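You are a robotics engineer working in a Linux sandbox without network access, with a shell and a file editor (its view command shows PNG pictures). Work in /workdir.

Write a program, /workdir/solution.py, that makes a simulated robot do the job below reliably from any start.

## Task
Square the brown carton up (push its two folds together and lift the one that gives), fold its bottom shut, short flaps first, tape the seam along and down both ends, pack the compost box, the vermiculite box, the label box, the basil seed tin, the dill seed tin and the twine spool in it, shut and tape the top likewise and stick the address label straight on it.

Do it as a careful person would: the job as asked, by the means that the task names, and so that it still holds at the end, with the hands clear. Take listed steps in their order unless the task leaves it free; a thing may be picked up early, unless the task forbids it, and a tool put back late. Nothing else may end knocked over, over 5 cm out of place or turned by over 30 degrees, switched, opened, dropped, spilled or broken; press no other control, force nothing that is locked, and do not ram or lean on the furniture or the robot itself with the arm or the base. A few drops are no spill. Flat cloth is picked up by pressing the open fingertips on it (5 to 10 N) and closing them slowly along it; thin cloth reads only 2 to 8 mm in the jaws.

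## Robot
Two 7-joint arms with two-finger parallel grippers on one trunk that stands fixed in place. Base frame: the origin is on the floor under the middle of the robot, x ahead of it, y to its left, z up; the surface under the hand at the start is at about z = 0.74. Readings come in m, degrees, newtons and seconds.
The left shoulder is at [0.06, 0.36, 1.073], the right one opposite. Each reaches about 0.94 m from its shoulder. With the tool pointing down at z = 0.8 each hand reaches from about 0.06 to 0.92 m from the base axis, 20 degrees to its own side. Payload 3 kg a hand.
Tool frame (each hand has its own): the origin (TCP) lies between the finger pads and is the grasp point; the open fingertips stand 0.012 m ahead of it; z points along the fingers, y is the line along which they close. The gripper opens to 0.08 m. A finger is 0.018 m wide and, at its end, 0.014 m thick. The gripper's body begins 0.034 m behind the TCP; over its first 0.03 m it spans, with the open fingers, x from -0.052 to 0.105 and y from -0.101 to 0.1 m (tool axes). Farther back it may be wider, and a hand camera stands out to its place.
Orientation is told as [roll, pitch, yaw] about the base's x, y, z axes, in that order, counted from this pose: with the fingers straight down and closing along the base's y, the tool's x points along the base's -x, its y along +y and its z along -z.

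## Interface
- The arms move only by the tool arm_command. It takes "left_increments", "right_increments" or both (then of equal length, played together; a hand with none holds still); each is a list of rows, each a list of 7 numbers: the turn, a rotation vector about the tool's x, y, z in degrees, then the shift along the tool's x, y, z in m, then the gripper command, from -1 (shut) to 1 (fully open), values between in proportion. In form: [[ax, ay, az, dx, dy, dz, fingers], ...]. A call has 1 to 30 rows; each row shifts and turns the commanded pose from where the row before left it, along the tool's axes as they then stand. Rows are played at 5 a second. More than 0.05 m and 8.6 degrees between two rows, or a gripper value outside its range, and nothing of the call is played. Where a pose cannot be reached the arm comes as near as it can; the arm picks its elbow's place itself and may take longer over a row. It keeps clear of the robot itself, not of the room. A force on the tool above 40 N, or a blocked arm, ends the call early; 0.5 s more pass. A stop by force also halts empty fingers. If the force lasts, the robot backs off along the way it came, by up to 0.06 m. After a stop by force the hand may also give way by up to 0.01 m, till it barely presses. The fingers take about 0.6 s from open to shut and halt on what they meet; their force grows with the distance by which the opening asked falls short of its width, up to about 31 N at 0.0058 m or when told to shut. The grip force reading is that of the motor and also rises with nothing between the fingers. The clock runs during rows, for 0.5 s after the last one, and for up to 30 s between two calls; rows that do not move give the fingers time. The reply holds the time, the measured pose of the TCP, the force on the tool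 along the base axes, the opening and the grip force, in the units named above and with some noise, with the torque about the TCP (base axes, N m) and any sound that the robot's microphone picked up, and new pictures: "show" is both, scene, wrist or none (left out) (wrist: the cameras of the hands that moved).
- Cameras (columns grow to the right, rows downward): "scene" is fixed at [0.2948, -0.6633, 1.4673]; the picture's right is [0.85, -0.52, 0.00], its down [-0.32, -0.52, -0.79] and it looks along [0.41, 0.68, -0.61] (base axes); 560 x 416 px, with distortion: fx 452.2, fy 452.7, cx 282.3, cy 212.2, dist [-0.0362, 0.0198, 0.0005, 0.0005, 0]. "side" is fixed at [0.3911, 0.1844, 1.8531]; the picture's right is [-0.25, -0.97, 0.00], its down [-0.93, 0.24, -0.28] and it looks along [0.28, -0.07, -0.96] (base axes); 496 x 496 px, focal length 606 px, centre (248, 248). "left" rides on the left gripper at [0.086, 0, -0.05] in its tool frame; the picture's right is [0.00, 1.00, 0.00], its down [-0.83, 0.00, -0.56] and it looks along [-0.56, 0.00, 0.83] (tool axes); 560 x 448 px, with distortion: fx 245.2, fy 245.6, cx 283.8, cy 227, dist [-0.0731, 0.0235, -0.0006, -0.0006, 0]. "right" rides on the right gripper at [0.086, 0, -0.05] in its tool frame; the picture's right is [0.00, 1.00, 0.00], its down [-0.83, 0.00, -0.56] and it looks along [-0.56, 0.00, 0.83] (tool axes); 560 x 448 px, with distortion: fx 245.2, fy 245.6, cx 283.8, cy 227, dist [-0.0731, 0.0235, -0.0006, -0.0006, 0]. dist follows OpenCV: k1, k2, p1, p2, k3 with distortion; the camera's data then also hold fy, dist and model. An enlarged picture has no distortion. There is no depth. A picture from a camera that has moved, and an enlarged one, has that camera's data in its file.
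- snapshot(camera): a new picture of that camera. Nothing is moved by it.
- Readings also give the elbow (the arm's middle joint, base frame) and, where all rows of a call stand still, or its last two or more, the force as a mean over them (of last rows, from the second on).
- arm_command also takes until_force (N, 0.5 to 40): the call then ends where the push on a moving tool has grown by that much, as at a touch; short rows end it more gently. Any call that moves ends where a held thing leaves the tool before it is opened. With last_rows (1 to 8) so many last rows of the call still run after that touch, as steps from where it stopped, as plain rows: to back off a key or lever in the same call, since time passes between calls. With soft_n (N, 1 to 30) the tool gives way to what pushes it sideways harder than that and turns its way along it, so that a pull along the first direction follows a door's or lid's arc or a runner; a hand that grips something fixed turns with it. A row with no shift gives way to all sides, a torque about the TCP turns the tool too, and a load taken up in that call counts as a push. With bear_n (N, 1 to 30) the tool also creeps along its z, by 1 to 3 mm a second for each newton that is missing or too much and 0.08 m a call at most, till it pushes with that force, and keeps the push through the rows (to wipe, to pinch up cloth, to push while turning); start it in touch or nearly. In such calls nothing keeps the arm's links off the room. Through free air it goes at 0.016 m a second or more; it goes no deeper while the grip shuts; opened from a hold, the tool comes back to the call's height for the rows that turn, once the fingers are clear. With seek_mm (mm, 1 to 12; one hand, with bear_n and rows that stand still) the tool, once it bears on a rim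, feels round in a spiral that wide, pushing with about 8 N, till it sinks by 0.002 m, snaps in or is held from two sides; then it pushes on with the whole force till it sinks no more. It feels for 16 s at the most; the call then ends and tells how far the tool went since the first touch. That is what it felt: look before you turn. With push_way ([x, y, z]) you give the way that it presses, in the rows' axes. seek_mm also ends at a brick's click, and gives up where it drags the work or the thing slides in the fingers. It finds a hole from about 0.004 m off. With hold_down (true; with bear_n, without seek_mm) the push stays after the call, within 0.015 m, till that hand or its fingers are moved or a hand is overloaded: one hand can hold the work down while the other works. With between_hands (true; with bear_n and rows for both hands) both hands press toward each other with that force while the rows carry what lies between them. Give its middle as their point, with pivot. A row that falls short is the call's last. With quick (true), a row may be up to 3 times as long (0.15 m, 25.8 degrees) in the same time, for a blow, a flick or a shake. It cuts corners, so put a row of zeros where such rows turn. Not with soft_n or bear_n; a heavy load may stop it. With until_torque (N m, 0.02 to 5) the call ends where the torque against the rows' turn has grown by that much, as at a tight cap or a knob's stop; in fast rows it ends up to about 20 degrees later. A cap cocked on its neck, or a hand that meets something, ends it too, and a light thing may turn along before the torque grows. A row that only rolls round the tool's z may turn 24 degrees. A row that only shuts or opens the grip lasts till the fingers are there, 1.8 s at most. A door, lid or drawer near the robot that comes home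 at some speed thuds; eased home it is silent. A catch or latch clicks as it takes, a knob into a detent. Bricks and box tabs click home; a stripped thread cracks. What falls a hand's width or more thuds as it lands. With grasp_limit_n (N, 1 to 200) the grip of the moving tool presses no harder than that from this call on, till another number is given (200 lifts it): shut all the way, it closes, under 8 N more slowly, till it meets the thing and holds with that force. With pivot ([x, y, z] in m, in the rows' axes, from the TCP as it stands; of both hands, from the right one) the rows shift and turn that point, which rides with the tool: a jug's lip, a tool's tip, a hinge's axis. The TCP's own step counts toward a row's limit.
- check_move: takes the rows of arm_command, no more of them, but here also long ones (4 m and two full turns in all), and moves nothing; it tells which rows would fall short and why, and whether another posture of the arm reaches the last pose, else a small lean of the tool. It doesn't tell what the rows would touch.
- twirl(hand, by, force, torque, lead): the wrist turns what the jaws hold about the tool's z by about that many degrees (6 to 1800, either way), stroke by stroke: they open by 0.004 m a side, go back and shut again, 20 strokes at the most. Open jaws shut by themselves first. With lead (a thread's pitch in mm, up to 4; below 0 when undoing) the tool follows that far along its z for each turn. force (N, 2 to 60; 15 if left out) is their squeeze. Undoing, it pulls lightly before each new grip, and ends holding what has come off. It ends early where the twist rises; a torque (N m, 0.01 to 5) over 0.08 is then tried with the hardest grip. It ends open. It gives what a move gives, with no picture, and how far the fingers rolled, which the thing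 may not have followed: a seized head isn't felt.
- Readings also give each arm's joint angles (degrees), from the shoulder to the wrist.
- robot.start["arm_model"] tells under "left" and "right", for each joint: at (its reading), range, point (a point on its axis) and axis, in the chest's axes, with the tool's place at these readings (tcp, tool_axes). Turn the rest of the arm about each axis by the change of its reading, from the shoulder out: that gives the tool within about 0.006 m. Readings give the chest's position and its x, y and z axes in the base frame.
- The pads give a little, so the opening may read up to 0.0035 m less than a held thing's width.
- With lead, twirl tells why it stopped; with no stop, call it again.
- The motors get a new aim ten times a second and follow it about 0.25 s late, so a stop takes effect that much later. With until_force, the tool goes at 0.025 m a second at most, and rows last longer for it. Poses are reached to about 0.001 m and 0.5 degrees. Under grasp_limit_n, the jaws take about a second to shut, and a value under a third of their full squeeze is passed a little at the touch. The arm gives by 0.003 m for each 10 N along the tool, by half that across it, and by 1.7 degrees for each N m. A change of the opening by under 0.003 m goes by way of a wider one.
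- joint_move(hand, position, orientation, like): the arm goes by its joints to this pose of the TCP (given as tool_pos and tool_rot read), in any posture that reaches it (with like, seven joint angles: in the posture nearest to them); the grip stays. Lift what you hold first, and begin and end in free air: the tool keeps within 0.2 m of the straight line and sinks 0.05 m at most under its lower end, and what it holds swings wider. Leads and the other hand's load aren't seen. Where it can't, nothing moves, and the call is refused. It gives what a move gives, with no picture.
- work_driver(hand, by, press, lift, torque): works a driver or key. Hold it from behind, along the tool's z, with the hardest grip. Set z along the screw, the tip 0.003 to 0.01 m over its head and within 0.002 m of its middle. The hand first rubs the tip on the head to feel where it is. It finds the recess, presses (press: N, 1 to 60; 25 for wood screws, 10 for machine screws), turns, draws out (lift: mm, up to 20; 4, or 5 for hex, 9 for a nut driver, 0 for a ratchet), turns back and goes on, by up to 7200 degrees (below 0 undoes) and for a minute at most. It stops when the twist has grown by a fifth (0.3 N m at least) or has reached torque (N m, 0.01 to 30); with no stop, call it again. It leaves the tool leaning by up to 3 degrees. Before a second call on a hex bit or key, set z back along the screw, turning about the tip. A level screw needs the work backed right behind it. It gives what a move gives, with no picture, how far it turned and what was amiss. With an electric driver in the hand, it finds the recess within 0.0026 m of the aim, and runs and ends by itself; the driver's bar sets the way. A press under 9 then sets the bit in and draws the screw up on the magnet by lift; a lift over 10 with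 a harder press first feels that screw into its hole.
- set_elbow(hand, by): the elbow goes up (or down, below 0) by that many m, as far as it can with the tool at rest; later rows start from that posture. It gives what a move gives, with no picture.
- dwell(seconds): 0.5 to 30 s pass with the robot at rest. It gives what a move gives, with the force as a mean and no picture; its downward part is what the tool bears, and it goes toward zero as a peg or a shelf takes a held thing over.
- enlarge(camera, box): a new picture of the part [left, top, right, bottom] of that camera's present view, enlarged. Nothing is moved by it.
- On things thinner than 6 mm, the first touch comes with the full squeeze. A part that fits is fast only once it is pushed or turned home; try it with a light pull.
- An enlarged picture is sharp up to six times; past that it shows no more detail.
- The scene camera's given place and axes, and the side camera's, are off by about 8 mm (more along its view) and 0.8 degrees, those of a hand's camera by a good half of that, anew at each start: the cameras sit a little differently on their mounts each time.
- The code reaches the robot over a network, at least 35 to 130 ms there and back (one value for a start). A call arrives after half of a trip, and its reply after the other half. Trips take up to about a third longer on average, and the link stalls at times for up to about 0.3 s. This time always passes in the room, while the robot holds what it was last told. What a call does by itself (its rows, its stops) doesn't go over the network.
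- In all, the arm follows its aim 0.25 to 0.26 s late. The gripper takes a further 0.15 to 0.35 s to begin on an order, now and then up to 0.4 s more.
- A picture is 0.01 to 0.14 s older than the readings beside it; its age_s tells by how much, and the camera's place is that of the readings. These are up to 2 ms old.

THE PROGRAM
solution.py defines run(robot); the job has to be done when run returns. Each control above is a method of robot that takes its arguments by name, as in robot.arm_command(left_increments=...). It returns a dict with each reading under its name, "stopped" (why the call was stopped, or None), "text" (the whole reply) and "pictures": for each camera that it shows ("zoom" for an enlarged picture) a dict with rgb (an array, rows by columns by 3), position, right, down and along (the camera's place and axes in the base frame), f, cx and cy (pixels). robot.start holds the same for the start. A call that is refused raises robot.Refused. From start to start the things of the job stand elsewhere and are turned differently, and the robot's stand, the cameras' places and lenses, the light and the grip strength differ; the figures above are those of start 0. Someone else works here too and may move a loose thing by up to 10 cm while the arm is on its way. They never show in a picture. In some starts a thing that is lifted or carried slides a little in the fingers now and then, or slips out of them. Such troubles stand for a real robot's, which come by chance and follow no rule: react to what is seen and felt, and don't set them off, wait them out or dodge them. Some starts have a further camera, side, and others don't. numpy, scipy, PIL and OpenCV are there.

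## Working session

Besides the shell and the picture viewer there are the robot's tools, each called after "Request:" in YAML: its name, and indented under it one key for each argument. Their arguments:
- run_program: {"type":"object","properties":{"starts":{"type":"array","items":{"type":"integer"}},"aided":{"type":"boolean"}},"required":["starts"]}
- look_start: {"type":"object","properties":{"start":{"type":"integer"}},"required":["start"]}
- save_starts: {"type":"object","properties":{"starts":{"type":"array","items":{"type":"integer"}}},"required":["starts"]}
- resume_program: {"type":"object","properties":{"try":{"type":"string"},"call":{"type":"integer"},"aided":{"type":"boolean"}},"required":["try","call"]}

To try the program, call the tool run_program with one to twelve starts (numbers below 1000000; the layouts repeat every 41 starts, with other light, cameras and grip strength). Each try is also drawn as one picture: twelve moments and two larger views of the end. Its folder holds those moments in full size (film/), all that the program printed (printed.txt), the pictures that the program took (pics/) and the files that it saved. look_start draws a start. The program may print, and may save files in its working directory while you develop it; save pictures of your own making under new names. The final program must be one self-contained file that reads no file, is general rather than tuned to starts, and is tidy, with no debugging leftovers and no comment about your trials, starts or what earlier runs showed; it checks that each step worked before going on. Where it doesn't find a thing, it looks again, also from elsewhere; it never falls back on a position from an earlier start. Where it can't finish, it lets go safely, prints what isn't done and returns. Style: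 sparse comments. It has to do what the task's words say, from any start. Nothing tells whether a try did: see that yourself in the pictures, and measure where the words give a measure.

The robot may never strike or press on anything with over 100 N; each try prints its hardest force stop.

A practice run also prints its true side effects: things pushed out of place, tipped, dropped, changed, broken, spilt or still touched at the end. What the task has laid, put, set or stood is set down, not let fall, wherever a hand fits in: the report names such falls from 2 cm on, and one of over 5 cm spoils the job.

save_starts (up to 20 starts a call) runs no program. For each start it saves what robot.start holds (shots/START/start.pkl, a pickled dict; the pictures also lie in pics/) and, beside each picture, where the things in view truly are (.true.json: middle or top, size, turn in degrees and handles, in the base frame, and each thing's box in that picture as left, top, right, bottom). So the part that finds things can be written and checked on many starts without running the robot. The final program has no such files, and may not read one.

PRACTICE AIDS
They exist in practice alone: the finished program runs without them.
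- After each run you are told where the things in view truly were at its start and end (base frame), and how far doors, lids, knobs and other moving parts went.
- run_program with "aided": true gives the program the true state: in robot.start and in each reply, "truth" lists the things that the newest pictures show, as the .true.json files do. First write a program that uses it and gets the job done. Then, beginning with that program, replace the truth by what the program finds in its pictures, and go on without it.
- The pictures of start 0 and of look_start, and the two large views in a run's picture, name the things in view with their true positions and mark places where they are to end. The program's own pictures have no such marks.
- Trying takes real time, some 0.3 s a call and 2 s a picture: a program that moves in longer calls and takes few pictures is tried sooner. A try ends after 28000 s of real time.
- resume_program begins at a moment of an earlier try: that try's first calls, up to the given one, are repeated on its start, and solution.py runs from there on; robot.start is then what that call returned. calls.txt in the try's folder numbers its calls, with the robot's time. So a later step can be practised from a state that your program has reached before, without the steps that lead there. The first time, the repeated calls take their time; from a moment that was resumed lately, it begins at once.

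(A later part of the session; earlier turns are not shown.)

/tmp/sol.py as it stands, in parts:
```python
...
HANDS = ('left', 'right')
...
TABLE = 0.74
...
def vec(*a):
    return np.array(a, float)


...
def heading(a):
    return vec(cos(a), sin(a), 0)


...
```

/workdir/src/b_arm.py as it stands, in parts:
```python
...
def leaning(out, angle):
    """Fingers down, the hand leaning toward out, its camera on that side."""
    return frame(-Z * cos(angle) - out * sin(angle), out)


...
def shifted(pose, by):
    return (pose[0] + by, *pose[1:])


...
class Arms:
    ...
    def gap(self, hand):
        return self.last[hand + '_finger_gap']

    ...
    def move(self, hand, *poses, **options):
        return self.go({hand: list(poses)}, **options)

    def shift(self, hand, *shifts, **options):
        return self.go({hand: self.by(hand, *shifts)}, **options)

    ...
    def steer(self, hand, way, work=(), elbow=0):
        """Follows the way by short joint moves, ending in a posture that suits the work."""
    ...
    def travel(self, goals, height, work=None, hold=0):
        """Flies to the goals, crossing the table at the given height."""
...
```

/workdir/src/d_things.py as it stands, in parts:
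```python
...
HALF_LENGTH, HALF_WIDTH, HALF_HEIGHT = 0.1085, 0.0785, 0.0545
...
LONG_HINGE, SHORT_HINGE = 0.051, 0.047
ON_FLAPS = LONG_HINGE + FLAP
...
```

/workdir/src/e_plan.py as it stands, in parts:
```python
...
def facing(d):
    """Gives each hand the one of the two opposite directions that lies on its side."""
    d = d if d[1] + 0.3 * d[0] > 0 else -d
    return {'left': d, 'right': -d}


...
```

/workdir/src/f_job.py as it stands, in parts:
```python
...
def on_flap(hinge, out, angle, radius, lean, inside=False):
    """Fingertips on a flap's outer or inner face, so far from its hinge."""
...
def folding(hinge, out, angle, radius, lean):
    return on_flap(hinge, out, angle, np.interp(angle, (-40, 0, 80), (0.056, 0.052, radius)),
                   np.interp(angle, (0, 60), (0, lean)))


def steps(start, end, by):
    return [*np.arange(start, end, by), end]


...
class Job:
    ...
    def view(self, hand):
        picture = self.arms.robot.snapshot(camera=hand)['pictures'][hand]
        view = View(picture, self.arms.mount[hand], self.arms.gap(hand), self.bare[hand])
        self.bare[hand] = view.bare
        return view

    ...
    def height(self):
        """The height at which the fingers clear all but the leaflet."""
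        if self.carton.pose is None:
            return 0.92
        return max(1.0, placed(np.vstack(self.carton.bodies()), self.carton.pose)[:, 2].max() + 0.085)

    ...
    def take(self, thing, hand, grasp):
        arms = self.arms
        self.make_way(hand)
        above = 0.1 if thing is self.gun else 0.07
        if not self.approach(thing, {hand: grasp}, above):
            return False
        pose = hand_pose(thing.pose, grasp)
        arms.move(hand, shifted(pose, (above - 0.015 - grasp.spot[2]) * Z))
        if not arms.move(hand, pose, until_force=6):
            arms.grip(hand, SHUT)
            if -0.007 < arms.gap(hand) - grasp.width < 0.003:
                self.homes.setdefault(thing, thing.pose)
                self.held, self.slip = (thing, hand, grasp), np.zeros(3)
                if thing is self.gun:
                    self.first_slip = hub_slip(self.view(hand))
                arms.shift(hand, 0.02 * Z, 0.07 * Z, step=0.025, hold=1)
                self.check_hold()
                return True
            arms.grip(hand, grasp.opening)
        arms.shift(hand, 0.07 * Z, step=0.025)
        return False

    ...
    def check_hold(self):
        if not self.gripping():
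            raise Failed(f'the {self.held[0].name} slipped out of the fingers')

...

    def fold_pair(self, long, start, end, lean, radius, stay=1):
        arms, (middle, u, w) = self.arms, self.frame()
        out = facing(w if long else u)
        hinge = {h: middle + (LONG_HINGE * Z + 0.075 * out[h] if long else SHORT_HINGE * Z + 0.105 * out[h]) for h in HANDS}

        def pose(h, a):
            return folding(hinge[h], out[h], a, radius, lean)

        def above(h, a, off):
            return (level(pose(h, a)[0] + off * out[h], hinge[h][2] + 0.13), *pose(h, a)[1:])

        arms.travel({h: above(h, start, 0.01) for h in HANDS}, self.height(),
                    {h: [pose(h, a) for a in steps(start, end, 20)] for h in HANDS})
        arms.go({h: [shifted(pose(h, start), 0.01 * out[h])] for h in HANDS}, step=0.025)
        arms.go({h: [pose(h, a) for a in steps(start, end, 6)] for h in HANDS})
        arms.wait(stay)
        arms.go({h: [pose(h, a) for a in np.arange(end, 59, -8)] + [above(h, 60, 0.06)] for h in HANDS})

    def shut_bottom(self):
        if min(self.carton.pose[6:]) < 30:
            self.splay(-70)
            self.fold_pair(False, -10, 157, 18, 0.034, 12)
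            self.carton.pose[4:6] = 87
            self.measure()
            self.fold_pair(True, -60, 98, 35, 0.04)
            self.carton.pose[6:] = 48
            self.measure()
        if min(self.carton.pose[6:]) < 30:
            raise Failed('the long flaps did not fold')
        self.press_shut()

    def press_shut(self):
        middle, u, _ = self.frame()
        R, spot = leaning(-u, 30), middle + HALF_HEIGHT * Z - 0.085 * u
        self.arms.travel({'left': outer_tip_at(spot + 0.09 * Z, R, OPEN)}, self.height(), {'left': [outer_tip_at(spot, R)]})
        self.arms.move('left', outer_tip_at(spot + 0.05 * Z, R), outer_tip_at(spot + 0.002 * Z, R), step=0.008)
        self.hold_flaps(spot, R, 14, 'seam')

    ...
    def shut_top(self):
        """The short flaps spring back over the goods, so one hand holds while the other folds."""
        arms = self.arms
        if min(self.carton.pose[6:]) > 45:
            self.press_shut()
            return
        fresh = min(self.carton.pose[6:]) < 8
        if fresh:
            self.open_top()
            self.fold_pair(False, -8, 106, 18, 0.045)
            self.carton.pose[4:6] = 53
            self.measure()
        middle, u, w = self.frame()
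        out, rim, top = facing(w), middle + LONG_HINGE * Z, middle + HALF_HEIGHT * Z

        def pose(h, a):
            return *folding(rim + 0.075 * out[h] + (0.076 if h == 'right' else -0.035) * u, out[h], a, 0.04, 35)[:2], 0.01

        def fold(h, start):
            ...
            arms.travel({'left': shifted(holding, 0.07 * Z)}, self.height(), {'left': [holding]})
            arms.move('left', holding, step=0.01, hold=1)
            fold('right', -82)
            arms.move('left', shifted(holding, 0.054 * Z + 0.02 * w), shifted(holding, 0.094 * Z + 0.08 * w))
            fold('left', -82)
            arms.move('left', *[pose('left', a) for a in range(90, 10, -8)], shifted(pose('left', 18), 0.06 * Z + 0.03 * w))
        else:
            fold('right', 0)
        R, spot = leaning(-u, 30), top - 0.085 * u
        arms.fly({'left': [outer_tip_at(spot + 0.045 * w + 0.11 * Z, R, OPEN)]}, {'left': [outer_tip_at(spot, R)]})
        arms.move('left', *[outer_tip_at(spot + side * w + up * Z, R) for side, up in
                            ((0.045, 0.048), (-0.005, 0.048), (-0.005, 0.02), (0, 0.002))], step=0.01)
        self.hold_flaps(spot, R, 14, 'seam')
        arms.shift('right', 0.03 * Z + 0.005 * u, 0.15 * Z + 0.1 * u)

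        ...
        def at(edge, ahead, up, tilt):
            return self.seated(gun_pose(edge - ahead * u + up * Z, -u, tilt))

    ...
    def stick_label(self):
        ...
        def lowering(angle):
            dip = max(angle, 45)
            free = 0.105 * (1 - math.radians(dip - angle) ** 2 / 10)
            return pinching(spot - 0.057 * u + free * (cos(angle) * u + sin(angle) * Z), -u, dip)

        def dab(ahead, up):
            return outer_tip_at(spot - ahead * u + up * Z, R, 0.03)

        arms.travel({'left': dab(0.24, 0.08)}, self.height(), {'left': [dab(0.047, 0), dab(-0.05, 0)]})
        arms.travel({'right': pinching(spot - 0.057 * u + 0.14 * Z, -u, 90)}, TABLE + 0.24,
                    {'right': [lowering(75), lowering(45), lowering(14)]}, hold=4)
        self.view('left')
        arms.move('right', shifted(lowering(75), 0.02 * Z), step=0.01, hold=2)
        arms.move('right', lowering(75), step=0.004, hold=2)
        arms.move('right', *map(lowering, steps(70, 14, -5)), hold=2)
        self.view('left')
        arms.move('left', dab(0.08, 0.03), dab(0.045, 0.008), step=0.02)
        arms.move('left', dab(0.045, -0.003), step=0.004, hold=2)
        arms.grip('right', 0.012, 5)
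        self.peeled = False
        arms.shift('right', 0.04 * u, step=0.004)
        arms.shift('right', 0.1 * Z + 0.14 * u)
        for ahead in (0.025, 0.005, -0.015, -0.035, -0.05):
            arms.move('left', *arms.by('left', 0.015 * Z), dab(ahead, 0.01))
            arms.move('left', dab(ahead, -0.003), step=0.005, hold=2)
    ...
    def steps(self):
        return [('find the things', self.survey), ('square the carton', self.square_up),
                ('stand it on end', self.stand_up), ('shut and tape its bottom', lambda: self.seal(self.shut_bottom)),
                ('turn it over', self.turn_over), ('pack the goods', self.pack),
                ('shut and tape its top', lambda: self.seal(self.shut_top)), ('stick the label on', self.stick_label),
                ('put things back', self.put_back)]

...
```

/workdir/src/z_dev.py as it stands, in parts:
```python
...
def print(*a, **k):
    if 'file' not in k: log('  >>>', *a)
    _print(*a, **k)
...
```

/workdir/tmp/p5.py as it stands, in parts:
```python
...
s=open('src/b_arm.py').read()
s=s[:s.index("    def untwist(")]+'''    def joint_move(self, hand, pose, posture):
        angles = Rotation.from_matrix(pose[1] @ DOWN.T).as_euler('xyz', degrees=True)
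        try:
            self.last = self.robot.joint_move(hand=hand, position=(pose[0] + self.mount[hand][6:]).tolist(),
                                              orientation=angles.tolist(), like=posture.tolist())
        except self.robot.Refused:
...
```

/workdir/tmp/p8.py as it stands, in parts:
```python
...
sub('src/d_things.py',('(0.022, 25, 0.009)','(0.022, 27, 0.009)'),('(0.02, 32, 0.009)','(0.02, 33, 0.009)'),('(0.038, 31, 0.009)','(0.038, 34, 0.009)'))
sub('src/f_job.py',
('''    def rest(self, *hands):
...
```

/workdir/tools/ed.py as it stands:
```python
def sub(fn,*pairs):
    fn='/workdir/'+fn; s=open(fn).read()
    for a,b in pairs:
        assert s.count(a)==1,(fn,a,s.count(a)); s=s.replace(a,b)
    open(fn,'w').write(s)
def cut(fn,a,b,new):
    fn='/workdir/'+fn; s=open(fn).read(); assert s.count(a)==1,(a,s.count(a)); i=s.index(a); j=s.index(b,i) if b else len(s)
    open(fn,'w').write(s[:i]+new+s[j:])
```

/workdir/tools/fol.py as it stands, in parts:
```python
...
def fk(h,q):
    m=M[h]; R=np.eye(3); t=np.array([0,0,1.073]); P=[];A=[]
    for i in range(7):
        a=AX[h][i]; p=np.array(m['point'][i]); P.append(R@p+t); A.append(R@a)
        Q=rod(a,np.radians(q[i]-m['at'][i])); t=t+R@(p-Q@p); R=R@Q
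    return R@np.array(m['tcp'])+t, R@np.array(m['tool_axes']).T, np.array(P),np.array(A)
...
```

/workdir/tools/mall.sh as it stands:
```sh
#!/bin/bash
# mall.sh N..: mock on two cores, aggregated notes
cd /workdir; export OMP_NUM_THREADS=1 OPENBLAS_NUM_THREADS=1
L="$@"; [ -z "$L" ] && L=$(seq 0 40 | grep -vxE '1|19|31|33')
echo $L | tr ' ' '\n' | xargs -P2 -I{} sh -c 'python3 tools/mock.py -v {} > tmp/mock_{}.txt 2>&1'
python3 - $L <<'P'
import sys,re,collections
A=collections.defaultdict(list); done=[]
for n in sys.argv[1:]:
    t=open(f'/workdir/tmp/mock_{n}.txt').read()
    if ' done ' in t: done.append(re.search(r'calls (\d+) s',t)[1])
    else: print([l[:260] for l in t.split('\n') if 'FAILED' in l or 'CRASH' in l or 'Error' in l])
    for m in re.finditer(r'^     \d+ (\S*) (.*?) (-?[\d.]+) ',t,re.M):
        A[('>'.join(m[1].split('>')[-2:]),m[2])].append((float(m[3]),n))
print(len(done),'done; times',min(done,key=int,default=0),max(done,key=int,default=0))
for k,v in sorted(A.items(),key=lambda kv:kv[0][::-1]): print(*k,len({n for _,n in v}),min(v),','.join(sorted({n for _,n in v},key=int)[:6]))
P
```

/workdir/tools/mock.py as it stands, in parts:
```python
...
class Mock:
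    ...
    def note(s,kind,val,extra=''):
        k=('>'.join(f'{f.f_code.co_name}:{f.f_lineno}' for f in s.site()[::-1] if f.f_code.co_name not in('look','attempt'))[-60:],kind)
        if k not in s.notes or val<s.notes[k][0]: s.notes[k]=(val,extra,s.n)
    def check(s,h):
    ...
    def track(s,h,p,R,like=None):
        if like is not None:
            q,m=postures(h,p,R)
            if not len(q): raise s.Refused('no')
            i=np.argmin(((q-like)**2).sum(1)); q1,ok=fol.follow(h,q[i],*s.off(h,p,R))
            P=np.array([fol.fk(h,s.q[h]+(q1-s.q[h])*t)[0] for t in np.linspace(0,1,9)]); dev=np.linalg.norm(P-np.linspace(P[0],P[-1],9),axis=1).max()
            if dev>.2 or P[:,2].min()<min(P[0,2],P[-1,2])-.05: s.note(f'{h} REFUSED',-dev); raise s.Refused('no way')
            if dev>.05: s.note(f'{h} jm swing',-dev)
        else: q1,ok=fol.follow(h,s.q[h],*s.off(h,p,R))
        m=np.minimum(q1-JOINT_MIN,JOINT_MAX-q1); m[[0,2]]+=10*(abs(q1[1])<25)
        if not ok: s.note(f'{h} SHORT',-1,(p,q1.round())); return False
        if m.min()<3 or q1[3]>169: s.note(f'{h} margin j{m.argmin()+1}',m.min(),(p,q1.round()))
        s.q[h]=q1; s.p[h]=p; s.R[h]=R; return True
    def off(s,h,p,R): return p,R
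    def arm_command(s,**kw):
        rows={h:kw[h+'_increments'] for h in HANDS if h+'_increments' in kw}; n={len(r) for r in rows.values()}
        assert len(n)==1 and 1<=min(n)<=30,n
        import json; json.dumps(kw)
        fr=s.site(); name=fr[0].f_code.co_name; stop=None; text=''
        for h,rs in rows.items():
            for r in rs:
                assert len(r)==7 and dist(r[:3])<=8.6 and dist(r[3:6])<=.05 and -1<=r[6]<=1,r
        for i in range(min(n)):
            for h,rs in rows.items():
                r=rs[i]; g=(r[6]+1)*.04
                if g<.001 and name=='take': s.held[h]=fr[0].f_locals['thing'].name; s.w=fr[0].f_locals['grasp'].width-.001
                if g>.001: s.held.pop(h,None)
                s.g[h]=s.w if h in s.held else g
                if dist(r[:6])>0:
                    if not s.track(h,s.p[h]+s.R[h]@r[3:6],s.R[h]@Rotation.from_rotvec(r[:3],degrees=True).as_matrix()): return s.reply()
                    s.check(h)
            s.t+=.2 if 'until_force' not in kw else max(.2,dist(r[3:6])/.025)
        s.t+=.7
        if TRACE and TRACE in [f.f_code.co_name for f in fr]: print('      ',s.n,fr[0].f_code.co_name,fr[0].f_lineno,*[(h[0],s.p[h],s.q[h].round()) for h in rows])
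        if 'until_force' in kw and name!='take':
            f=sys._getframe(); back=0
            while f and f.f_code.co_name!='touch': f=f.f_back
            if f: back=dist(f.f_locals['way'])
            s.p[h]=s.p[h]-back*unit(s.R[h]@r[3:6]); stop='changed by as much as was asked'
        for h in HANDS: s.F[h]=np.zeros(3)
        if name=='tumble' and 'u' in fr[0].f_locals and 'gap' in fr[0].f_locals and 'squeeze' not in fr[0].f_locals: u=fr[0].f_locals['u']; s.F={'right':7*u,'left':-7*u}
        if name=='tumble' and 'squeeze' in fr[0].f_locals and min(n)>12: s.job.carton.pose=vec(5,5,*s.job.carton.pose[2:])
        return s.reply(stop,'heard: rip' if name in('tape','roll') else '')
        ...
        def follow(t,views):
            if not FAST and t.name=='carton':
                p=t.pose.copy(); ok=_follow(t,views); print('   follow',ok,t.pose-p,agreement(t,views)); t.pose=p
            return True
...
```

```bash
cd /workdir; TRACE=shut_top python3 tools/mock.py 0 2>&1 | cut -c1-200 | tail -42
```

```text
       289 fold_pair 1562 ('l', array([0.381, 0.078, 0.971]), array([ 28., -12.,  13., 148.,   4.,  44., -17.])) ('r', array([ 0.539, -0.148,  0.971]), array([  25.,    3.,   -1.,  130.,    0.,   46.,
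       290 fold_pair 1564 ('l', array([0.381, 0.078, 0.905]), array([ 27.,  -3.,  14., 151.,   1.,  32., -15.])) ('r', array([ 0.539, -0.148,  0.905]), array([  25.,   10.,   -1.,  132.,    0.,   37.,
       291 fold_pair 1565 ('l', array([0.424, 0.017, 0.849]), array([ 29.,  15.,  15., 148.,   9.,   1., -22.])) ('r', array([ 0.496, -0.087,  0.849]), array([  22.,   18.,    7.,  132.,   28.,   36.,
       293 fold_pair 1567 ('l', array([0.385, 0.072, 0.971]), array([ 24., -17.,  20., 158.,  25.,  22., -33.])) ('r', array([ 0.535, -0.142,  0.971]), array([  18.,    6.,    2.,  127.,   21.,   54.,
       294 look 1092 ('l', array([0.46 , 0.161, 1.106]), array([ 21., -21.,   2., 137.,  12.,  61., -73.])) ('r', array([ 0.46 , -0.231,  1.106]), array([ 12., -25.,   2., 140.,  12.,  63., -82.]))
       297 shut_top 1623 ('l', array([ 0.508, -0.002,  0.929]), array([  28.,   20.,    5.,  113.,   25.,   59., -127.]))
       298 shut_top 1624 ('l', array([ 0.508, -0.002,  0.859]), array([  28.,   27.,    6.,  114.,   27.,   52., -131.]))
       jm r [ 0.389 -0.21   1.016] [ 24. -30.  -0. 157.   4.  52. -31.]
       jm r [ 0.357 -0.2    0.975] [ 38. -30. -11. 163.  -8.  47.  -1.]
       301 shut_top 1625 ('r', array([ 0.357, -0.2  ,  0.975]), array([ 38., -30., -11., 163.,  -8.,  47.,  -1.]))
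       302 shut_top 1625 ('r', array([ 0.467, -0.123,  0.873]), array([  56.,   11.,  -20.,  138.,  148.,    4., -145.]))
       303 shut_top 1625 ('r', array([ 0.47 , -0.121,  0.86 ]), array([  56.,   14.,  -20.,  137.,  149.,    6., -145.]))
       304 shut_top 1626 ('l', array([0.573, 0.044, 0.953]), array([  24.,   24.,    2.,  103.,   23.,   67., -131.]))
       305 shut_top 1627 ('l', array([0.586, 0.096, 0.975]), array([  30.,   13.,   -4.,  116.,    1.,   51., -119.]))
       306 shut_top 1627 ('l', array([0.476, 0.019, 0.873]), array([  24.,   24.,    7.,  118.,   34.,   59., -137.]))
       307 shut_top 1627 ('l', array([0.474, 0.017, 0.86 ]), array([  24.,   25.,    7.,  118.,   34.,   58., -138.]))
       308 shut_top 1628 ('l', array([0.524, 0.053, 0.968]), array([  31.,   11.,    0.,  120.,   12.,   54., -121.]))
       309 shut_top 1632 ('l', array([0.449, 0.059, 0.974]), array([ 39.,  -7.,   3., 151.,  48.,   9., -59.]))
       310 shut_top 1633 ('l', array([0.412, 0.033, 0.866]), array([  49.,   12.,    2.,  138.,  119.,    2., -122.]))
       311 hold_flaps 1590 ('l', array([0.412, 0.033, 0.862]), array([  50.,   13.,    1.,  138.,  121.,    2., -124.]))
       312 shut_top 1636 ('r', array([ 0.527, -0.203,  1.01 ]), array([ 31., -12.,  -7., 153.,  48.,   7., -58.]))
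0 done 436 calls 919 s; cpu 19 jm 88 elbow 4
     81 stand_up:1518>measure:1194 left jm swing -0.058 
     85 <lambda>:1847>seal:1642>shut_bottom:1571>splay:1544 right margin j4 4.667 
     86 <lambda>:1847>seal:1642>shut_bottom:1571>splay:1545 right margin j4 4.667 
     100 <lambda>:1847>seal:1642>shut_bottom:1575>fold_pair:1565 arms close w6/w7 0.017 
     165 <lambda>:1847>seal:1655>set_down:1273 right jm swing -0.081 
     302 <lambda>:1849>seal:1642>shut_top:1625 arms close w6/w6 0.041 
     310 <lambda>:1849>seal:1642>shut_top:1633 arms close w6/w6 0.015 
     311 <lambda>:1849>seal:1642>shut_top:1635>hold_flaps:1590 arms close w6/w6 0.016 
     312 <lambda>:1849>seal:1642>shut_top:1636 arms close w6/w6 0.018 
     312 <lambda>:1849>seal:1642>shut_top:1636 arms close w6/fore 0.046 
     329 <lambda>:1849>seal:1650>tape:1683 right REFUSED -0.119 
     329 <lambda>:1849>seal:1650>tape:1683 right jm swing -0.12 
     401 stick_label:1823 left margin j4 2.936 
```

```bash
cd /workdir; TRACE=tape python3 tools/mock.py 0 2>&1 | cut -c1-160 | head -50
```

```text
       118 rest 1102 ('r', array([ 0.61, -0.36,  1.08]), array([ 16.,   0., -16., 117.,   0.,  63., -90.]))
       jm r [ 0.61 -0.36  1.12] [-41.  -2.  41. 113.   1.  69. -91.]
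       jm r [ 0.608 -0.324  1.127] [  4.  -9.  -3. 125.  16.  50. -79.]
       jm r [ 0.606 -0.294  1.134] [ 56. -22. -49. 135.   9.  30. -58.]
       jm r [ 0.604 -0.263  1.14 ] [ 81. -47. -74. 141. -41.  14.  -7.]
       jm r [ 0.606 -0.244  1.099] [ 94. -61. -93. 137. -88.   0.  44.]
       jm r [ 0.606 -0.244  1.099] [  99.  -47.  -98.  125. -123.  -14.   89.]
       126 roll 1671 ('r', array([ 0.625, -0.271,  0.976]), array([ 109.,  -67., -115.,  118., -124.,  -20.,   87.]))
       127 tape 1691 ('r', array([ 0.607, -0.245,  0.976]), array([ 105.,  -73., -111.,  124., -126.,  -12.,   84.]))
       128 roll 1671 ('r', array([ 0.612, -0.252,  0.976]), array([ 106.,  -71., -112.,  123., -125.,  -14.,   84.]))
       129 roll 1671 ('r', array([ 0.612, -0.252,  1.02 ]), array([ 106.,  -63., -110.,  123., -122.,  -17.,   89.]))
       130 roll 1671 ('r', array([ 0.571, -0.193,  1.098]), array([  96.,  -54.,  -87.,  135., -128.,    3.,   87.]))
       131 roll 1671 ('r', array([ 0.565, -0.185,  1.098]), array([  95.,  -54.,  -86.,  136., -129.,    5.,   87.]))
       132 tape 1696 ('r', array([ 0.565, -0.185,  1.098]), array([  95.,  -54.,  -86.,  136., -129.,    5.,   87.]))
       133 tape 1697 ('r', array([ 0.531, -0.136,  1.098]), array([  98.,  -57.,  -81.,  142., -132.,   14.,   93.]))
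       134 hold_aside 1725 ('l', array([0.412, 0.033, 0.953]), array([ 42.,  -4.,   9., 153.,  57.,   3., -61.]))
       135 hold_aside 1726 ('l', array([0.384, 0.074, 1.013]), array([ 33., -24.,  13., 162.,  40.,  15., -45.]))
       jm l [0.429 0.115 1.01 ] [-21. -30.  50. 152.  68.  48. -94.]
       jm l [0.503 0.148 1.004] [ -62.  -11.   76.  133.   51.   64. -124.]
       jm l [0.534 0.078 0.999] [ -45.   32.   74.  118.    2.   60. -103.]
       jm l [0.555 0.031 0.995] [-37.  71.  87.  99. -36.  82. -88.]
       140 hold_aside 1729 ('l', array([0.514, 0.003, 0.941]), array([-36.,  73.,  84., 107., -40.,  73., -85.]))
       141 hold_flaps 1590 ('l', array([0.514, 0.003, 0.933]), array([-36.,  73.,  83., 107., -40.,  73., -85.]))
       142 tape 1704 ('r', array([ 0.504, -0.098,  1.106]), array([  98.,  -53.,  -74.,  145., -132.,   22.,   94.]))
       143 tape 1704 ('r', array([ 0.469, -0.048,  1.114]), array([ 101.,  -47.,  -65.,  147., -128.,   31.,   94.]))
       144 tape 1704 ('r', array([0.43 , 0.008, 1.115]), array([ 105.,  -38.,  -57.,  147., -121.,   41.,   92.]))
       145 tape 1704 ('r', array([0.391, 0.063, 1.109]), array([ 112.,  -27.,  -51.,  144., -114.,   49.,   88.]))
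       146 tape 1704 ('r', array([0.354, 0.117, 1.095]), array([ 118.,  -13.,  -48.,  139., -106.,   55.,   84.]))
       147 roll 1671 ('r', array([0.302, 0.191, 1.03 ]), array([123.,  15., -44., 127., -93.,  59.,  74.]))
       148 roll 1671 ('r', array([0.299, 0.195, 1.024]), array([123.,  17., -43., 126., -92.,  60.,  73.]))
       149 tape 1711 ('r', array([0.315, 0.172, 1.024]), array([122.,  14., -45., 130., -96.,  60.,  74.]))
       150 roll 1671 ('r', array([0.309, 0.181, 0.98 ]), array([121.,  22., -43., 128., -94.,  57.,  79.]))
       151 roll 1671 ('r', array([0.325, 0.158, 1.015]), array([ 120.,    9.,  -46.,  133., -100.,   53.,   88.]))
       152 roll 1671 ('r', array([0.339, 0.138, 1.032]), array([ 119.,    2.,  -48.,  137., -105.,   51.,   93.]))
       153 roll 1671 ('r', array([0.347, 0.127, 1.039]), array([ 118.,   -2.,  -49.,  138., -107.,   49.,   96.]))
       154 roll 1671 ('r', array([0.354, 0.116, 1.045]), array([ 117.,   -6.,  -50.,  140., -110.,   48.,   99.]))
       155 roll 1671 ('r', array([0.325, 0.158, 1.032]), array([ 120.,    5.,  -47.,  134., -101.,   51.,   93.]))
       156 release_flaps 1734 ('l', array([0.514, 0.003, 0.963]), array([-36.,  72.,  86., 107., -39.,  75., -84.]))
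       157 release_flaps 1735 ('l', array([0.563, 0.037, 1.083]), array([-35.,  67.,  93.,  92., -32.,  90., -87.]))
       158 rest 1102 ('l', array([0.602, 0.456, 1.08 ]), array([-90.,  51., 100., 113., -51.,  83., -65.]))
       jm l [0.602 0.456 1.12 ] [ -10.   -1.   -0.  113.   -0.   68. -100.]
       161 tape 1718 ('r', array([ 0.437, -0.054,  1.174]), array([  97.,  -55.,  -53.,  151., -112.,   41.,   74.]))
       322 rest 1102 ('r', array([ 0.61, -0.36,  1.08]), array([  7.,   0.,  -7., 117.,  -0.,  63., -90.]))
       jm r [ 0.61 -0.36  1.08] [ 88.   1. -88. 117.   1.  63. -91.]
       jm r [ 0.609 -0.35   1.08 ] [ 44.  -3. -43. 121.   2.  57. -85.]
       jm r [ 0.609 -0.345  1.079] [  9.  -3.  -9. 123.   6.  54. -85.]
       jm r [ 0.609 -0.34   1.079] [-12.  -4.  12. 125.  10.  52. -85.]
       jm r [ 0.608 -0.335  1.079] [-47.  -7.  46. 126.  19.  50. -88.]
       jm r [ 0.608 -0.33   1.079] [-74. -18.  70. 126.  36.  53. -97.]
       jm r [ 0.606 -0.244  1.028] [ -81.   68.   79.  131. -118.    0.   65.]
```

```bash
cd /workdir; python3 tools/arm2.py 050 0.045 | cut -c1-120 | head -50; grep -n "fold_pair" runs/050_start0/log.txt | cut -c1-260 | head -8
```

```text
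050_start0/ 99 26>shut_bottom:1564>fold_pair:1554 0.034 w6 w7  
050_start0/ 153 take:1220>approach:1209>travel:400 0.04 w6 elbow  
050_start0/ 155 ><lambda>:1814>seal:1629>take:1223 0.038 w6 elbow  
050_start0/ 156 ><lambda>:1814>seal:1629>take:1224 0.025 w6 elbow  
050_start0/ 157 :1814>seal:1629>take:1225>grip:323 0.028 w6 elbow  
050_start0/ 159 ><lambda>:1814>seal:1629>take:1231 0.042 w6 elbow  
050_start0/ 341 mbda>:1816>seal:1626>shut_top:1616 0.034 body w6  
050_start0/ 342 mbda>:1816>seal:1626>shut_top:1617 0.019 fing body EVENT 
050_start0/ 343 top:1619>hold_flaps:1579>press:327 0.019 fing body  
050_start0/ 344 attempt:1842>let_go:1825 -0.0 body w6 EVENT 
050_start0/ 345 attempt:1842>let_go:1825 0.028 body body  
050_start0/ 357 _top:1593>open_top:1735>splay:1532 0.004 fing fing  
050_start0/ 379 >seal:1626>shut_top:1611>fold:1606 0.044 w6 w6  
050_start0/ 385 mbda>:1816>seal:1626>shut_top:1616 0.034 body fore  
050_start0/ 386 mbda>:1816>seal:1626>shut_top:1617 0.004 w6 fore  
050_start0/ 387 top:1619>hold_flaps:1579>press:327 0.009 w6 w6  
050_start0/ 388 mbda>:1816>seal:1626>shut_top:1620 0.014 w6 w6 EVENT 
050_start0/ 389 5>settle:1098>rest:1092>travel:400 0.014 w6 w6 EVENT 
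050_start0/ 559 t:1845>stick_label:1793>travel:400 0.013 fing body EVENT 
050_start0/ 560 ck_label:1793>travel:400>steer:365 0.013 fing body EVENT 
050_start0/ 561 attempt:1842>let_go:1825 0.013 fing body EVENT 
050_start0/ 562 attempt:1842>let_go:1825 0.019 body body EVENT 
050_start0/ 563 attempt:1842>let_go:1825 0.018 body w6 EVENT 
050_start0/ 564 attempt:1842>let_go:1825 0.01 body body  
050_start0/ 669 genexpr>:1168>scan:1110>travel:400 0.003 elbow elbow  
050_start13 483 mbda>:1816>seal:1626>shut_top:1616 0.039 body w6  
050_start13 484 mbda>:1816>seal:1626>shut_top:1617 0.027 body body  
050_start13 485 top:1619>hold_flaps:1579>press:327 0.03 body body  
050_start7/ 343 mbda>:1816>seal:1626>shut_top:1616 0.04 body w6  
050_start7/ 344 mbda>:1816>seal:1626>shut_top:1617 0.032 body body EVENT 
050_start7/ 345 top:1619>hold_flaps:1579>press:327 0.032 body body  
050_start7/ 346 attempt:1842>let_go:1825 0.024 fing body  
050_start7/ 347 attempt:1842>let_go:1825 0.025 fing body EVENT 
050_start7/ 348 attempt:1842>let_go:1825 0.003 body w6 EVENT 
050_start7/ 349 attempt:1842>let_go:1825 0.026 fing body  
050_start7/ 361 _top:1593>open_top:1735>splay:1532 0.014 fing fing  
050_start7/ 389 mbda>:1816>seal:1626>shut_top:1616 0.036 body w6  
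050_start7/ 390 mbda>:1816>seal:1626>shut_top:1617 0.013 w6 fore  
050_start7/ 391 top:1619>hold_flaps:1579>press:327 0.016 w6 fore  
050_start7/ 470 t:1845>stick_label:1793>travel:400 -0.008 fing body EVENT 
050_start7/ 472 attempt:1842>let_go:1825 0.012 fing body  
050_start7/ 535 t:1845>stick_label:1793>travel:400 0.009 fing body EVENT 
050_start7/ 537 attempt:1842>let_go:1825 0.009 fing body  
050_start9/ 40 flat:1373>approach:1209>travel:400 0.044 w7 w6  
050_start9/ 43 _up:1442>bring_flat:1374>drag:1310 0.044 w7 w6  
050_start9/ 308 mbda>:1816>seal:1626>shut_top:1616 0.041 body w6  
050_start9/ 309 mbda>:1816>seal:1626>shut_top:1617 0.021 fing body  
050_start9/ 310 top:1619>hold_flaps:1579>press:327 0.021 fing body  
050_start9/ 311 attempt:1842>let_go:1825 0.001 body w6 EVENT 
050_start9/ 312 attempt:1842>let_go:1825 0.026 body body  
133:89 158.1 845><lambda>:1814>seal:1626>shut_bottom:1561>fold_pair:1551>travel:400 |l [0.38,0.083,1.043] F[-0.6,-0.6,0.4] g0.030 q[-44,-70,67,138,60,90,-60] |r [0.542,-0.143,1.045] F[-0.2,-1.3,0.4] g0.030 q[-18,-2,42,124,2,57,-102]
134:90 159.4 attempt:1845><lambda>:1814>seal:1626>shut_bottom:1561>fold_pair:1553 |l [0.38,0.083,0.977] F[0.2,0.5,-0.2] g0.030 q[-43,-71,75,142,67,84,-62] |r [0.541,-0.144,0.977] F[-0.5,-0.3,-0.2] g0.030 q[-17,4,41,129,-4,48,-98]
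135:91 165.9 attempt:1845><lambda>:1814>seal:1626>shut_bottom:1561>fold_pair:1554 |l [0.414,0.036,0.903] F[2.7,-4.7,9.2] g0.030 q[-46,-71,90,144,96,68,-69] |r [0.508,-0.096,0.902] F[-3.1,5.3,11.9] g0.030 q[-17,16,44,131,10,40,-107]
136:92 178.5 :1845><lambda>:1814>seal:1626>shut_bottom:1561>fold_pair:1555>wait:341 |l [0.414,0.036,0.902] F[3.4,-2.1,7.7] g0.030 q[-46,-71,90,145,96,68,-69] |r [0.508,-0.096,0.902] F[-4.0,3.7,11.5] g0.030 q[-17,16,44,131,10,40,-107]
137:93 182.3 attempt:1845><lambda>:1814>seal:1626>shut_bottom:1561>fold_pair:1556 |l [0.38,0.082,1.044] F[0.4,0.4,-0.3] g0.030 q[-36,-72,64,149,75,80,-65] |r [0.541,-0.144,1.045] F[0.6,-0.2,0.3] g0.030 q[-25,1,44,121,18,64,-115]
142:97 187.5 845><lambda>:1814>seal:1626>shut_bottom:1564>fold_pair:1551>travel:400 |l [0.594,0.061,1.047] F[-0.4,0.4,0.5] g0.031 q[-86,-38,101,104,40,72,-141] |r [0.329,-0.122,1.048] F[0.1,0.5,1.2] g0.030 q[-23,-61,56,150,47,79,-33]
143:98 189.2 attempt:1845><lambda>:1814>seal:1626>shut_bottom:1564>fold_pair:1553 |l [0.594,0.062,0.945] F[0.3,-0.1,-0.6] g0.031 q[-91,-44,110,109,47,62,-145] |r [0.329,-0.122,0.946] F[0.0,-0.5,0.2] g0.030 q[-26,-56,71,156,59,66,-36]
144:99 192.6 attempt:1845><lambda>:1814>seal:1626>shut_bottom:1564>fold_pair:1554 |l [0.551,0.032,0.98] F[1.1,0.3,0.3] g0.031 q[-103,-18,134,115,16,53,-122] |r [0.372,-0.092,0.98] F[-1.1,0.5,0.0] g0.030 q[-34,-52,72,146,54,68,-34] 
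```

```bash
cd /workdir; cat > tmp/p9.py <<'E'
from ed import *
sub('src/f_job.py',
("""            return folding(hinge[h], out[h], a, radius, lean)
""","""            return folding(hinge[h], out[h], a, radius, leans[HANDS.index(h)])
"""),
("def fold_pair(self, long, start, end, lean, radius, stay=1):","def fold_pair(self, long, start, end, leans, radius, stay=1):"),
("self.fold_pair(False, -10, 157, 18, 0.034, 12)","self.fold_pair(False, -10, 157, (6, 20), 0.034, 12)"),
("self.fold_pair(True, -60, 98, 35, 0.04)","self.fold_pair(True, -60, 98, (38, 25), 0.04)"),
("self.fold_pair(False, -8, 106, 18, 0.045)","self.fold_pair(False, -8, 106, (8, 25), 0.045)"),
("R, spot = leaning(-u, 30), middle + HALF_HEIGHT * Z - 0.085 * u","R, spot = leaning(-u, 17), middle + HALF_HEIGHT * Z - 0.085 * u"),
("R, spot = leaning(-u, 30), top - 0.085 * u","R, spot = leaning(-u, 17), top - 0.085 * u"),
("""            return *folding(rim + 0.075 * out[h] + (0.076 if h == 'right' else -0.035) * u, out[h], a, 0.04, 35)[:2], 0.01
""","""            along, lean = (0.076, 22) if h == 'right' else (-0.035, 35)
            return *folding(rim + 0.075 * out[h] + along * u, out[h], a, 0.04, lean)[:2], 0.01
"""),
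("""        self.check_hold()
        arms.steer('right', [at(first, -0.06""","""        arms.shift('right', -0.05 * X)
        self.check_hold()
        arms.steer('right', [at(first, -0.06"""),
("arms.travel({'left': dab(0.24, 0.08)}, self.height()","arms.travel({'left': shifted(dab(0.18, 0.06), 0.14 * w)}, self.height()"),
("""hold=4)
        self.view('left')
""","""hold=4)
"""),
("""        self.view('left')
        arms.move('left', dab(0.08, 0.03)""","""        arms.move('left', dab(0.08, 0.03)"""),
)
sub('tools/mock.py',
("""            if dev>.05: s.note(f'{h} jm swing',-dev)
""","""            if dev>.1: s.note(f'{h} jm swing',-dev)
            q0=s.q[h]
            for t in (.25,.5,.75) if dev>.02 else ():
                s.q[h]=q0+(q1-q0)*t; s.p[h],s.R[h]=fol.fk(h,s.q[h])[:2]; s.check(h)
"""),
("        s.q[h]=q1; s.p[h]=p; s.R[h]=R; return True","        if abs(q1[4])>100 and s.held.get(h)!='tape gun' and abs(q1[5])<25: s.note(f'{h} wrist spin',-abs(q1[4]),q1.round())\n        s.q[h]=q1; s.p[h]=p; s.R[h]=R; return True"))
E
PYTHONPATH=tools python3 tmp/p9.py; cat tools/fol.py | head -30; tools/mall.sh 0 9 25 36
```

```text
import pickle,numpy as np,re,glob
from scipy.spatial.transform import Rotation as Rot
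M=pickle.load(open('/workdir/shots/0/start.pkl','rb'))['arm_model']
def rod(a,t):
    K=np.array([[0,-a[2],a[1]],[a[2],0,-a[0]],[-a[1],a[0],0]]); return np.eye(3)+np.sin(t)*K+(1-np.cos(t))*K@K
AX={h:[np.array(a)/np.linalg.norm(a) for a in M[h]['axis']] for h in ('left','right')}
def fk(h,q):
    m=M[h]; R=np.eye(3); t=np.array([0,0,1.073]); P=[];A=[]
    for i in range(7):
        a=AX[h][i]; p=np.array(m['point'][i]); P.append(R@p+t); A.append(R@a)
        Q=rod(a,np.radians(q[i]-m['at'][i])); t=t+R@(p-Q@p); R=R@Q
    return R@np.array(m['tcp'])+t, R@np.array(m['tool_axes']).T, np.array(P),np.array(A)
def jac(h,q):
    p,R,P,A=fk(h,q); return p,R,np.vstack([np.cross(A,p-P).T,.3*A.T])
def minnorm(h,q,p1,R1,W=np.ones(7)):
    q=np.array(q,float); p0,R0,_=jac(h,q); rv=Rot.from_matrix(R1@R0.T).as_rotvec()
    n=int(max(np.linalg.norm(p1-p0)/.01,np.linalg.norm(rv)/.03))+1
    for s in list(np.arange(1,n+1)/n)+[1,1]:
        p,R,J=jac(h,q); e=np.r_[p0+(p1-p0)*s-p,.3*Rot.from_matrix(Rot.from_rotvec(rv*s).as_matrix()@R0@R.T).as_rotvec()]
        q+=np.degrees(W*(J.T@np.linalg.solve((J*W)@J.T+1e-7*np.eye(6),e)))
    return q
LO,HI=np.array(M['left']['range'],float).T
def follow(h,q,p1,R1):
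    q=np.array(q,float)
    for k in range(40):
        p,R,J=jac(h,q); e=np.r_[p1-p,.3*Rot.from_matrix(R1@R.T).as_rotvec()]
        if np.linalg.norm(e)<2e-4: return q,True
        W=np.ones(7)
        for _ in range(3):
            dq=np.degrees(W*(J.T@np.linalg.solve((J*W)@J.T+1e-5*np.eye(6),e))); dq*=min(1,4/max(1e-9,abs(dq).max()))
4 done; times 899 921
seal:1643>shut_top:1634 arms close body/body 4 (0.036, '0') 0,9,25,36
seal:1643>shut_top:1637 arms close body/body 4 (0.044, '0') 0,9,25,36
shut_top:1636>hold_flaps:1590 arms close body/body 4 (0.036, '0') 0,9,25,36
seal:1643>shut_top:1634 arms close fing/body 4 (0.039, '0') 0,9,25,36
stick_label:1826 arms close w6/body 4 (0.037, '0') 0,9,25,36
stick_label:1828 arms close w6/body 3 (0.046, '0') 0,25,36
shut_bottom:1575>fold_pair:1565 arms close w6/w7 4 (0.017, '0') 0,9,25,36
bring_flat:1384>approach:1219 arms close w7/w6 1 (0.041, '9') 9
stand_up:1515>tumble:1495 left wrist spin 2 (-148.907, '0') 0,36
stand_up:1515>tumble:1498 left wrist spin 2 (-148.223, '0') 0,36
stand_up:1515>tumble:1506 left wrist spin 2 (-133.022, '0') 0,36
seal:1651>tape:1685 right REFUSED 4 (-0.144, '0') 0,9,25,36
take:1230>approach:1219 right hand near carton 1 (0.001, '36') 36
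seal:1651>tape:1685 right jm swing 4 (-0.143, '0') 0,9,25,36
shut_bottom:1571>splay:1544 right margin j4 4 (4.667, '0') 0,9,25,36
shut_bottom:1571>splay:1545 right margin j4 4 (4.667, '0') 0,9,25,36
stick_label:1813>peel_label:1801 right wrist spin 1 (-119.205, '36') 36
stick_label:1813>peel_label:1803 right wrist spin 2 (-128.954, '36') 0,36
stick_label:1813>peel_label:1804 right wrist spin 1 (-127.252, '36') 36
stick_label:1813>peel_label:1805 right wrist spin 1 (-121.617, '36') 36
stick_label:1813>peel_label:1807 right wrist spin 1 (-120.414, '36') 36
```

```bash
cd /workdir; sed -n '1571,1576p;1563,1566p' /tmp/sol.py | cut -c1-110; sed -i "s/\*\[(h\[0\],s.p\[h\],s.q\[h\].round()) for h in rows\])/*[f'{h[0]} {s.p[h]} {s.q[h].round().astype(int).tolist()}' for h in rows])/" tools/mock.py; TRACE=shut_bottom python3 tools/mock.py 0 2>&1 | cut -c1-200 | head -24;  TRACE=tape python3 tools/mock.py 0 2>&1 | cut -c1-160 | grep -A9 ' rest 1102 r' | head -24
```

```text
                    {h: [pose(h, a) for a in steps(start, end, 20)] for h in HANDS})
        arms.go({h: [shifted(pose(h, start), 0.01 * out[h])] for h in HANDS}, step=0.025)
        arms.go({h: [pose(h, a) for a in steps(start, end, 6)] for h in HANDS})
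        arms.wait(stay)
            self.splay(-70)
            self.fold_pair(False, -10, 157, (6, 20), 0.034, 12)
            self.carton.pose[4:6] = 87
            self.measure()
            self.fold_pair(True, -60, 98, (38, 25), 0.04)
            self.carton.pose[6:] = 48
       83 splay 1541 l [0.542 0.023 1.057] [34, 13, -5, 103, 21, 75, -124] r [ 0.378 -0.093  1.057] [15, -35, 27, 159, 24, 33, -12]
       84 splay 1543 l [ 0.501 -0.006  0.987] [37, 14, -3, 113, 24, 64, -124] r [ 0.419 -0.064  0.987] [9, -16, 34, 155, 20, 17, -9]
       85 splay 1544 l [0.566 0.039 0.953] [32, 22, -5, 106, 24, 65, -131] r [ 0.354 -0.109  0.953] [20, -24, 29, 169, 31, 12, -15]
       86 splay 1545 l [0.537 0.019 1.032] [34, 14, -5, 105, 22, 72, -125] r [ 0.383 -0.089  1.032] [15, -31, 29, 160, 25, 28, -12]
       87 look 1092 l [0.46  0.161 1.165] [28, -23, -5, 131, 9, 68, -70] r [ 0.46  -0.231  1.165] [18, -27, -4, 133, 10, 71, -79]
       90 fold_pair 1562 l [0.379 0.08  1.043] [26, -20, 14, 144, 6, 56, -18] r [ 0.541 -0.15   1.043] [24, -2, 0, 126, 0, 57, -101]
       91 fold_pair 1564 l [0.379 0.08  0.976] [26, -14, 16, 149, 5, 45, -18] r [ 0.541 -0.15   0.976] [24, 3, 0, 130, 0, 47, -101]
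       92 fold_pair 1565 l [0.413 0.032 0.898] [26, 4, 17, 145, 0, 25, -13] r [ 0.508 -0.104  0.898] [23, 12, 3, 131, 28, 44, -121]
       94 fold_pair 1567 l [0.382 0.077 1.043] [27, -22, 14, 147, 9, 49, -21] r [ 0.539 -0.148  1.043] [19, 1, -1, 121, 21, 65, -117]
       95 look 1092 l [0.46  0.161 1.165] [29, -23, -5, 131, 9, 68, -70] r [ 0.46  -0.231  1.165] [13, -27, 0, 133, 12, 72, -81]
       98 fold_pair 1562 l [0.592 0.057 1.047] [34, 12, -4, 106, 1, 62, -116] r [ 0.328 -0.127  1.047] [10, -38, 30, 154, 20, 62, -11]
       99 fold_pair 1564 l [0.592 0.057 0.944] [34, 19, -4, 112, 2, 48, -117] r [ 0.328 -0.127  0.944] [9, -26, 36, 162, 22, 42, -10]
       100 fold_pair 1565 l [ 0.494 -0.011  0.931] [27, 23, 4, 110, 36, 69, -134] r [ 0.428 -0.058  0.931] [-9, -4, 50, 157, 4, 1, 3]
       102 fold_pair 1567 l [0.548 0.027 1.047] [23, 20, 1, 96, 32, 86, -130] r [ 0.374 -0.095  1.047] [16, -36, 29, 162, 29, 28, -14]
       103 look 1092 l [0.46  0.161 1.165] [21, -23, 1, 130, 12, 69, -72] r [ 0.46  -0.231  1.165] [17, -27, -3, 133, 11, 71, -79]
       106 press_shut 1585 l [0.414 0.03  1.025] [22, -15, 21, 147, 17, 32, -25]
       107 press_shut 1586 l [0.414 0.03  0.937] [21, -3, 23, 150, 16, 16, -25]
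       108 hold_flaps 1590 l [0.414 0.03  0.933] [21, -2, 23, 151, 15, 15, -25]
0 done 426 calls 899 s; cpu 16 jm 87 elbow 3
     73 stand_up:1515>tumble:1495 left wrist spin -148.907 
     74 stand_up:1515>tumble:1498 left wrist spin -148.223 
     75 stand_up:1515>tumble:1506 left wrist spin -133.022 
     85 <lambda>:1847>seal:1643>shut_bottom:1571>splay:1544 right margin j4 4.667 
     86 <lambda>:1847>seal:1643>shut_bottom:1571>splay:1545 right margin j4 4.667 
       118 rest 1102 r [ 0.61 -0.36  1.08] [3, 0, -3, 117, 0, 63, -90]
       119 tape 1683 r [ 0.56 -0.36  1.08] [3, -8, -3, 127, -1, 62, -90]
       jm r [ 0.576 -0.314  1.105] [ 56. -25. -51. 137.  -6.  39. -58.]
       jm r [ 0.592 -0.269  1.129] [ 80. -51. -74. 142. -49.  19.  -4.]
       jm r [ 0.606 -0.244  1.099] [ 94. -61. -93. 137. -88.   0.  44.]
       jm r [ 0.606 -0.244  1.099] [  99.  -47.  -98.  125. -123.  -14.   89.]
       125 roll 1672 r [ 0.625 -0.271  0.976] [109, -67, -115, 118, -124, -20, 87]
       126 tape 1693 r [ 0.607 -0.245  0.976] [105, -73, -111, 124, -126, -12, 84]
       127 roll 1672 r [ 0.612 -0.252  0.976] [106, -71, -112, 123, -125, -14, 84]
       128 roll 1672 r [ 0.612 -0.252  1.02 ] [106, -63, -110, 123, -122, -17, 89]
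--
       320 rest 1102 r [ 0.61 -0.36  1.08] [6, 0, -6, 117, 0, 63, -90]
       321 tape 1683 r [ 0.56 -0.36  1.08] [6, -8, -6, 127, -1, 62, -89]
       jm r [ 0.56 -0.36  1.08] [-45. -12.  43. 127.   9.  62. -97.]
       jm r [ 0.56 -0.36  1.08] [ -74.  -25.   68.  126.   25.   66. -109.]
       jm r [ 0.606 -0.244  1.028] [ -81.   67.   79.  131. -120.   -1.   68.]
       jm r [ 0.606 -0.244  1.028] [ -80.   65.   78.  129. -124.   -3.   74.]
       327 roll 1672 r [ 0.625 -0.271  0.904] [-70, 77, 59, 117, -122, -18, 74]
       328 tape 1693 r [ 0.607 -0.245  0.904] [-74, 84, 63, 122, -125, -10, 71]
       329 roll 1672 r [ 0.612 -0.252  0.904] [-73, 82, 62, 121, -123, -12, 72]
       330 roll 1672 r [ 0.612 -0.252  0.948] [-74, 75, 65, 123, -120, -13, 75]
```

```bash
cd /workdir; cat > tmp/g1.py <<'E'
import sys; sys.argv=['x']; sys.path.insert(0,'tools')
exec(open('tools/mock.py').read().split("if __name__")[0])
u=heading(-55); w=np.cross(Z,u); middle=vec(.46,-.035,TABLE+ON_FLAPS); out=facing(w)
for ramp,q0 in ((60,[34,19,-4,112,2,48,-117]),(25,[34,19,-4,112,2,48,-117])):
  q={'left':vec(*q0),'right':vec(9,-26,36,162,22,42,-10)}; o=[]
  for a in steps(-60,98,8):
    for h,lean in zip(HANDS,(38,25)):
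        p,R,_=on_flap(middle+LONG_HINGE*Z+.075*out[h],out[h],a,np.interp(a,(-40,0,80),(.056,.052,.04)),np.interp(a,(0,ramp),(0,lean)))
        q[h],ok=fol.follow(h,q[h],p,R)
    o.append((int(a),float(arm2.gap(q['left'],q['right'],.03,.03)[0])))
  print(o)
E
python3 tmp/g1.py
```

```text
[(-60, 0.123), (-52, 0.113), (-44, 0.102), (-36, 0.088), (-28, 0.073), (-20, 0.057), (-12, 0.041), (-4, 0.025), (4, 0.021), (12, 0.03), (20, 0.042), (28, 0.055), (36, 0.07), (44, 0.081), (52, 0.072), (60, 0.066), (68, 0.063), (76, 0.061), (84, 0.058), (92, 0.056), (98, 0.055)]
[(-60, 0.123), (-52, 0.113), (-44, 0.102), (-36, 0.088), (-28, 0.073), (-20, 0.057), (-12, 0.041), (-4, 0.025), (4, 0.036), (12, 0.084), (20, 0.12), (28, 0.106), (36, 0.093), (44, 0.082), (52, 0.072), (60, 0.066), (68, 0.063), (76, 0.061), (84, 0.058), (92, 0.056), (98, 0.055)]
```

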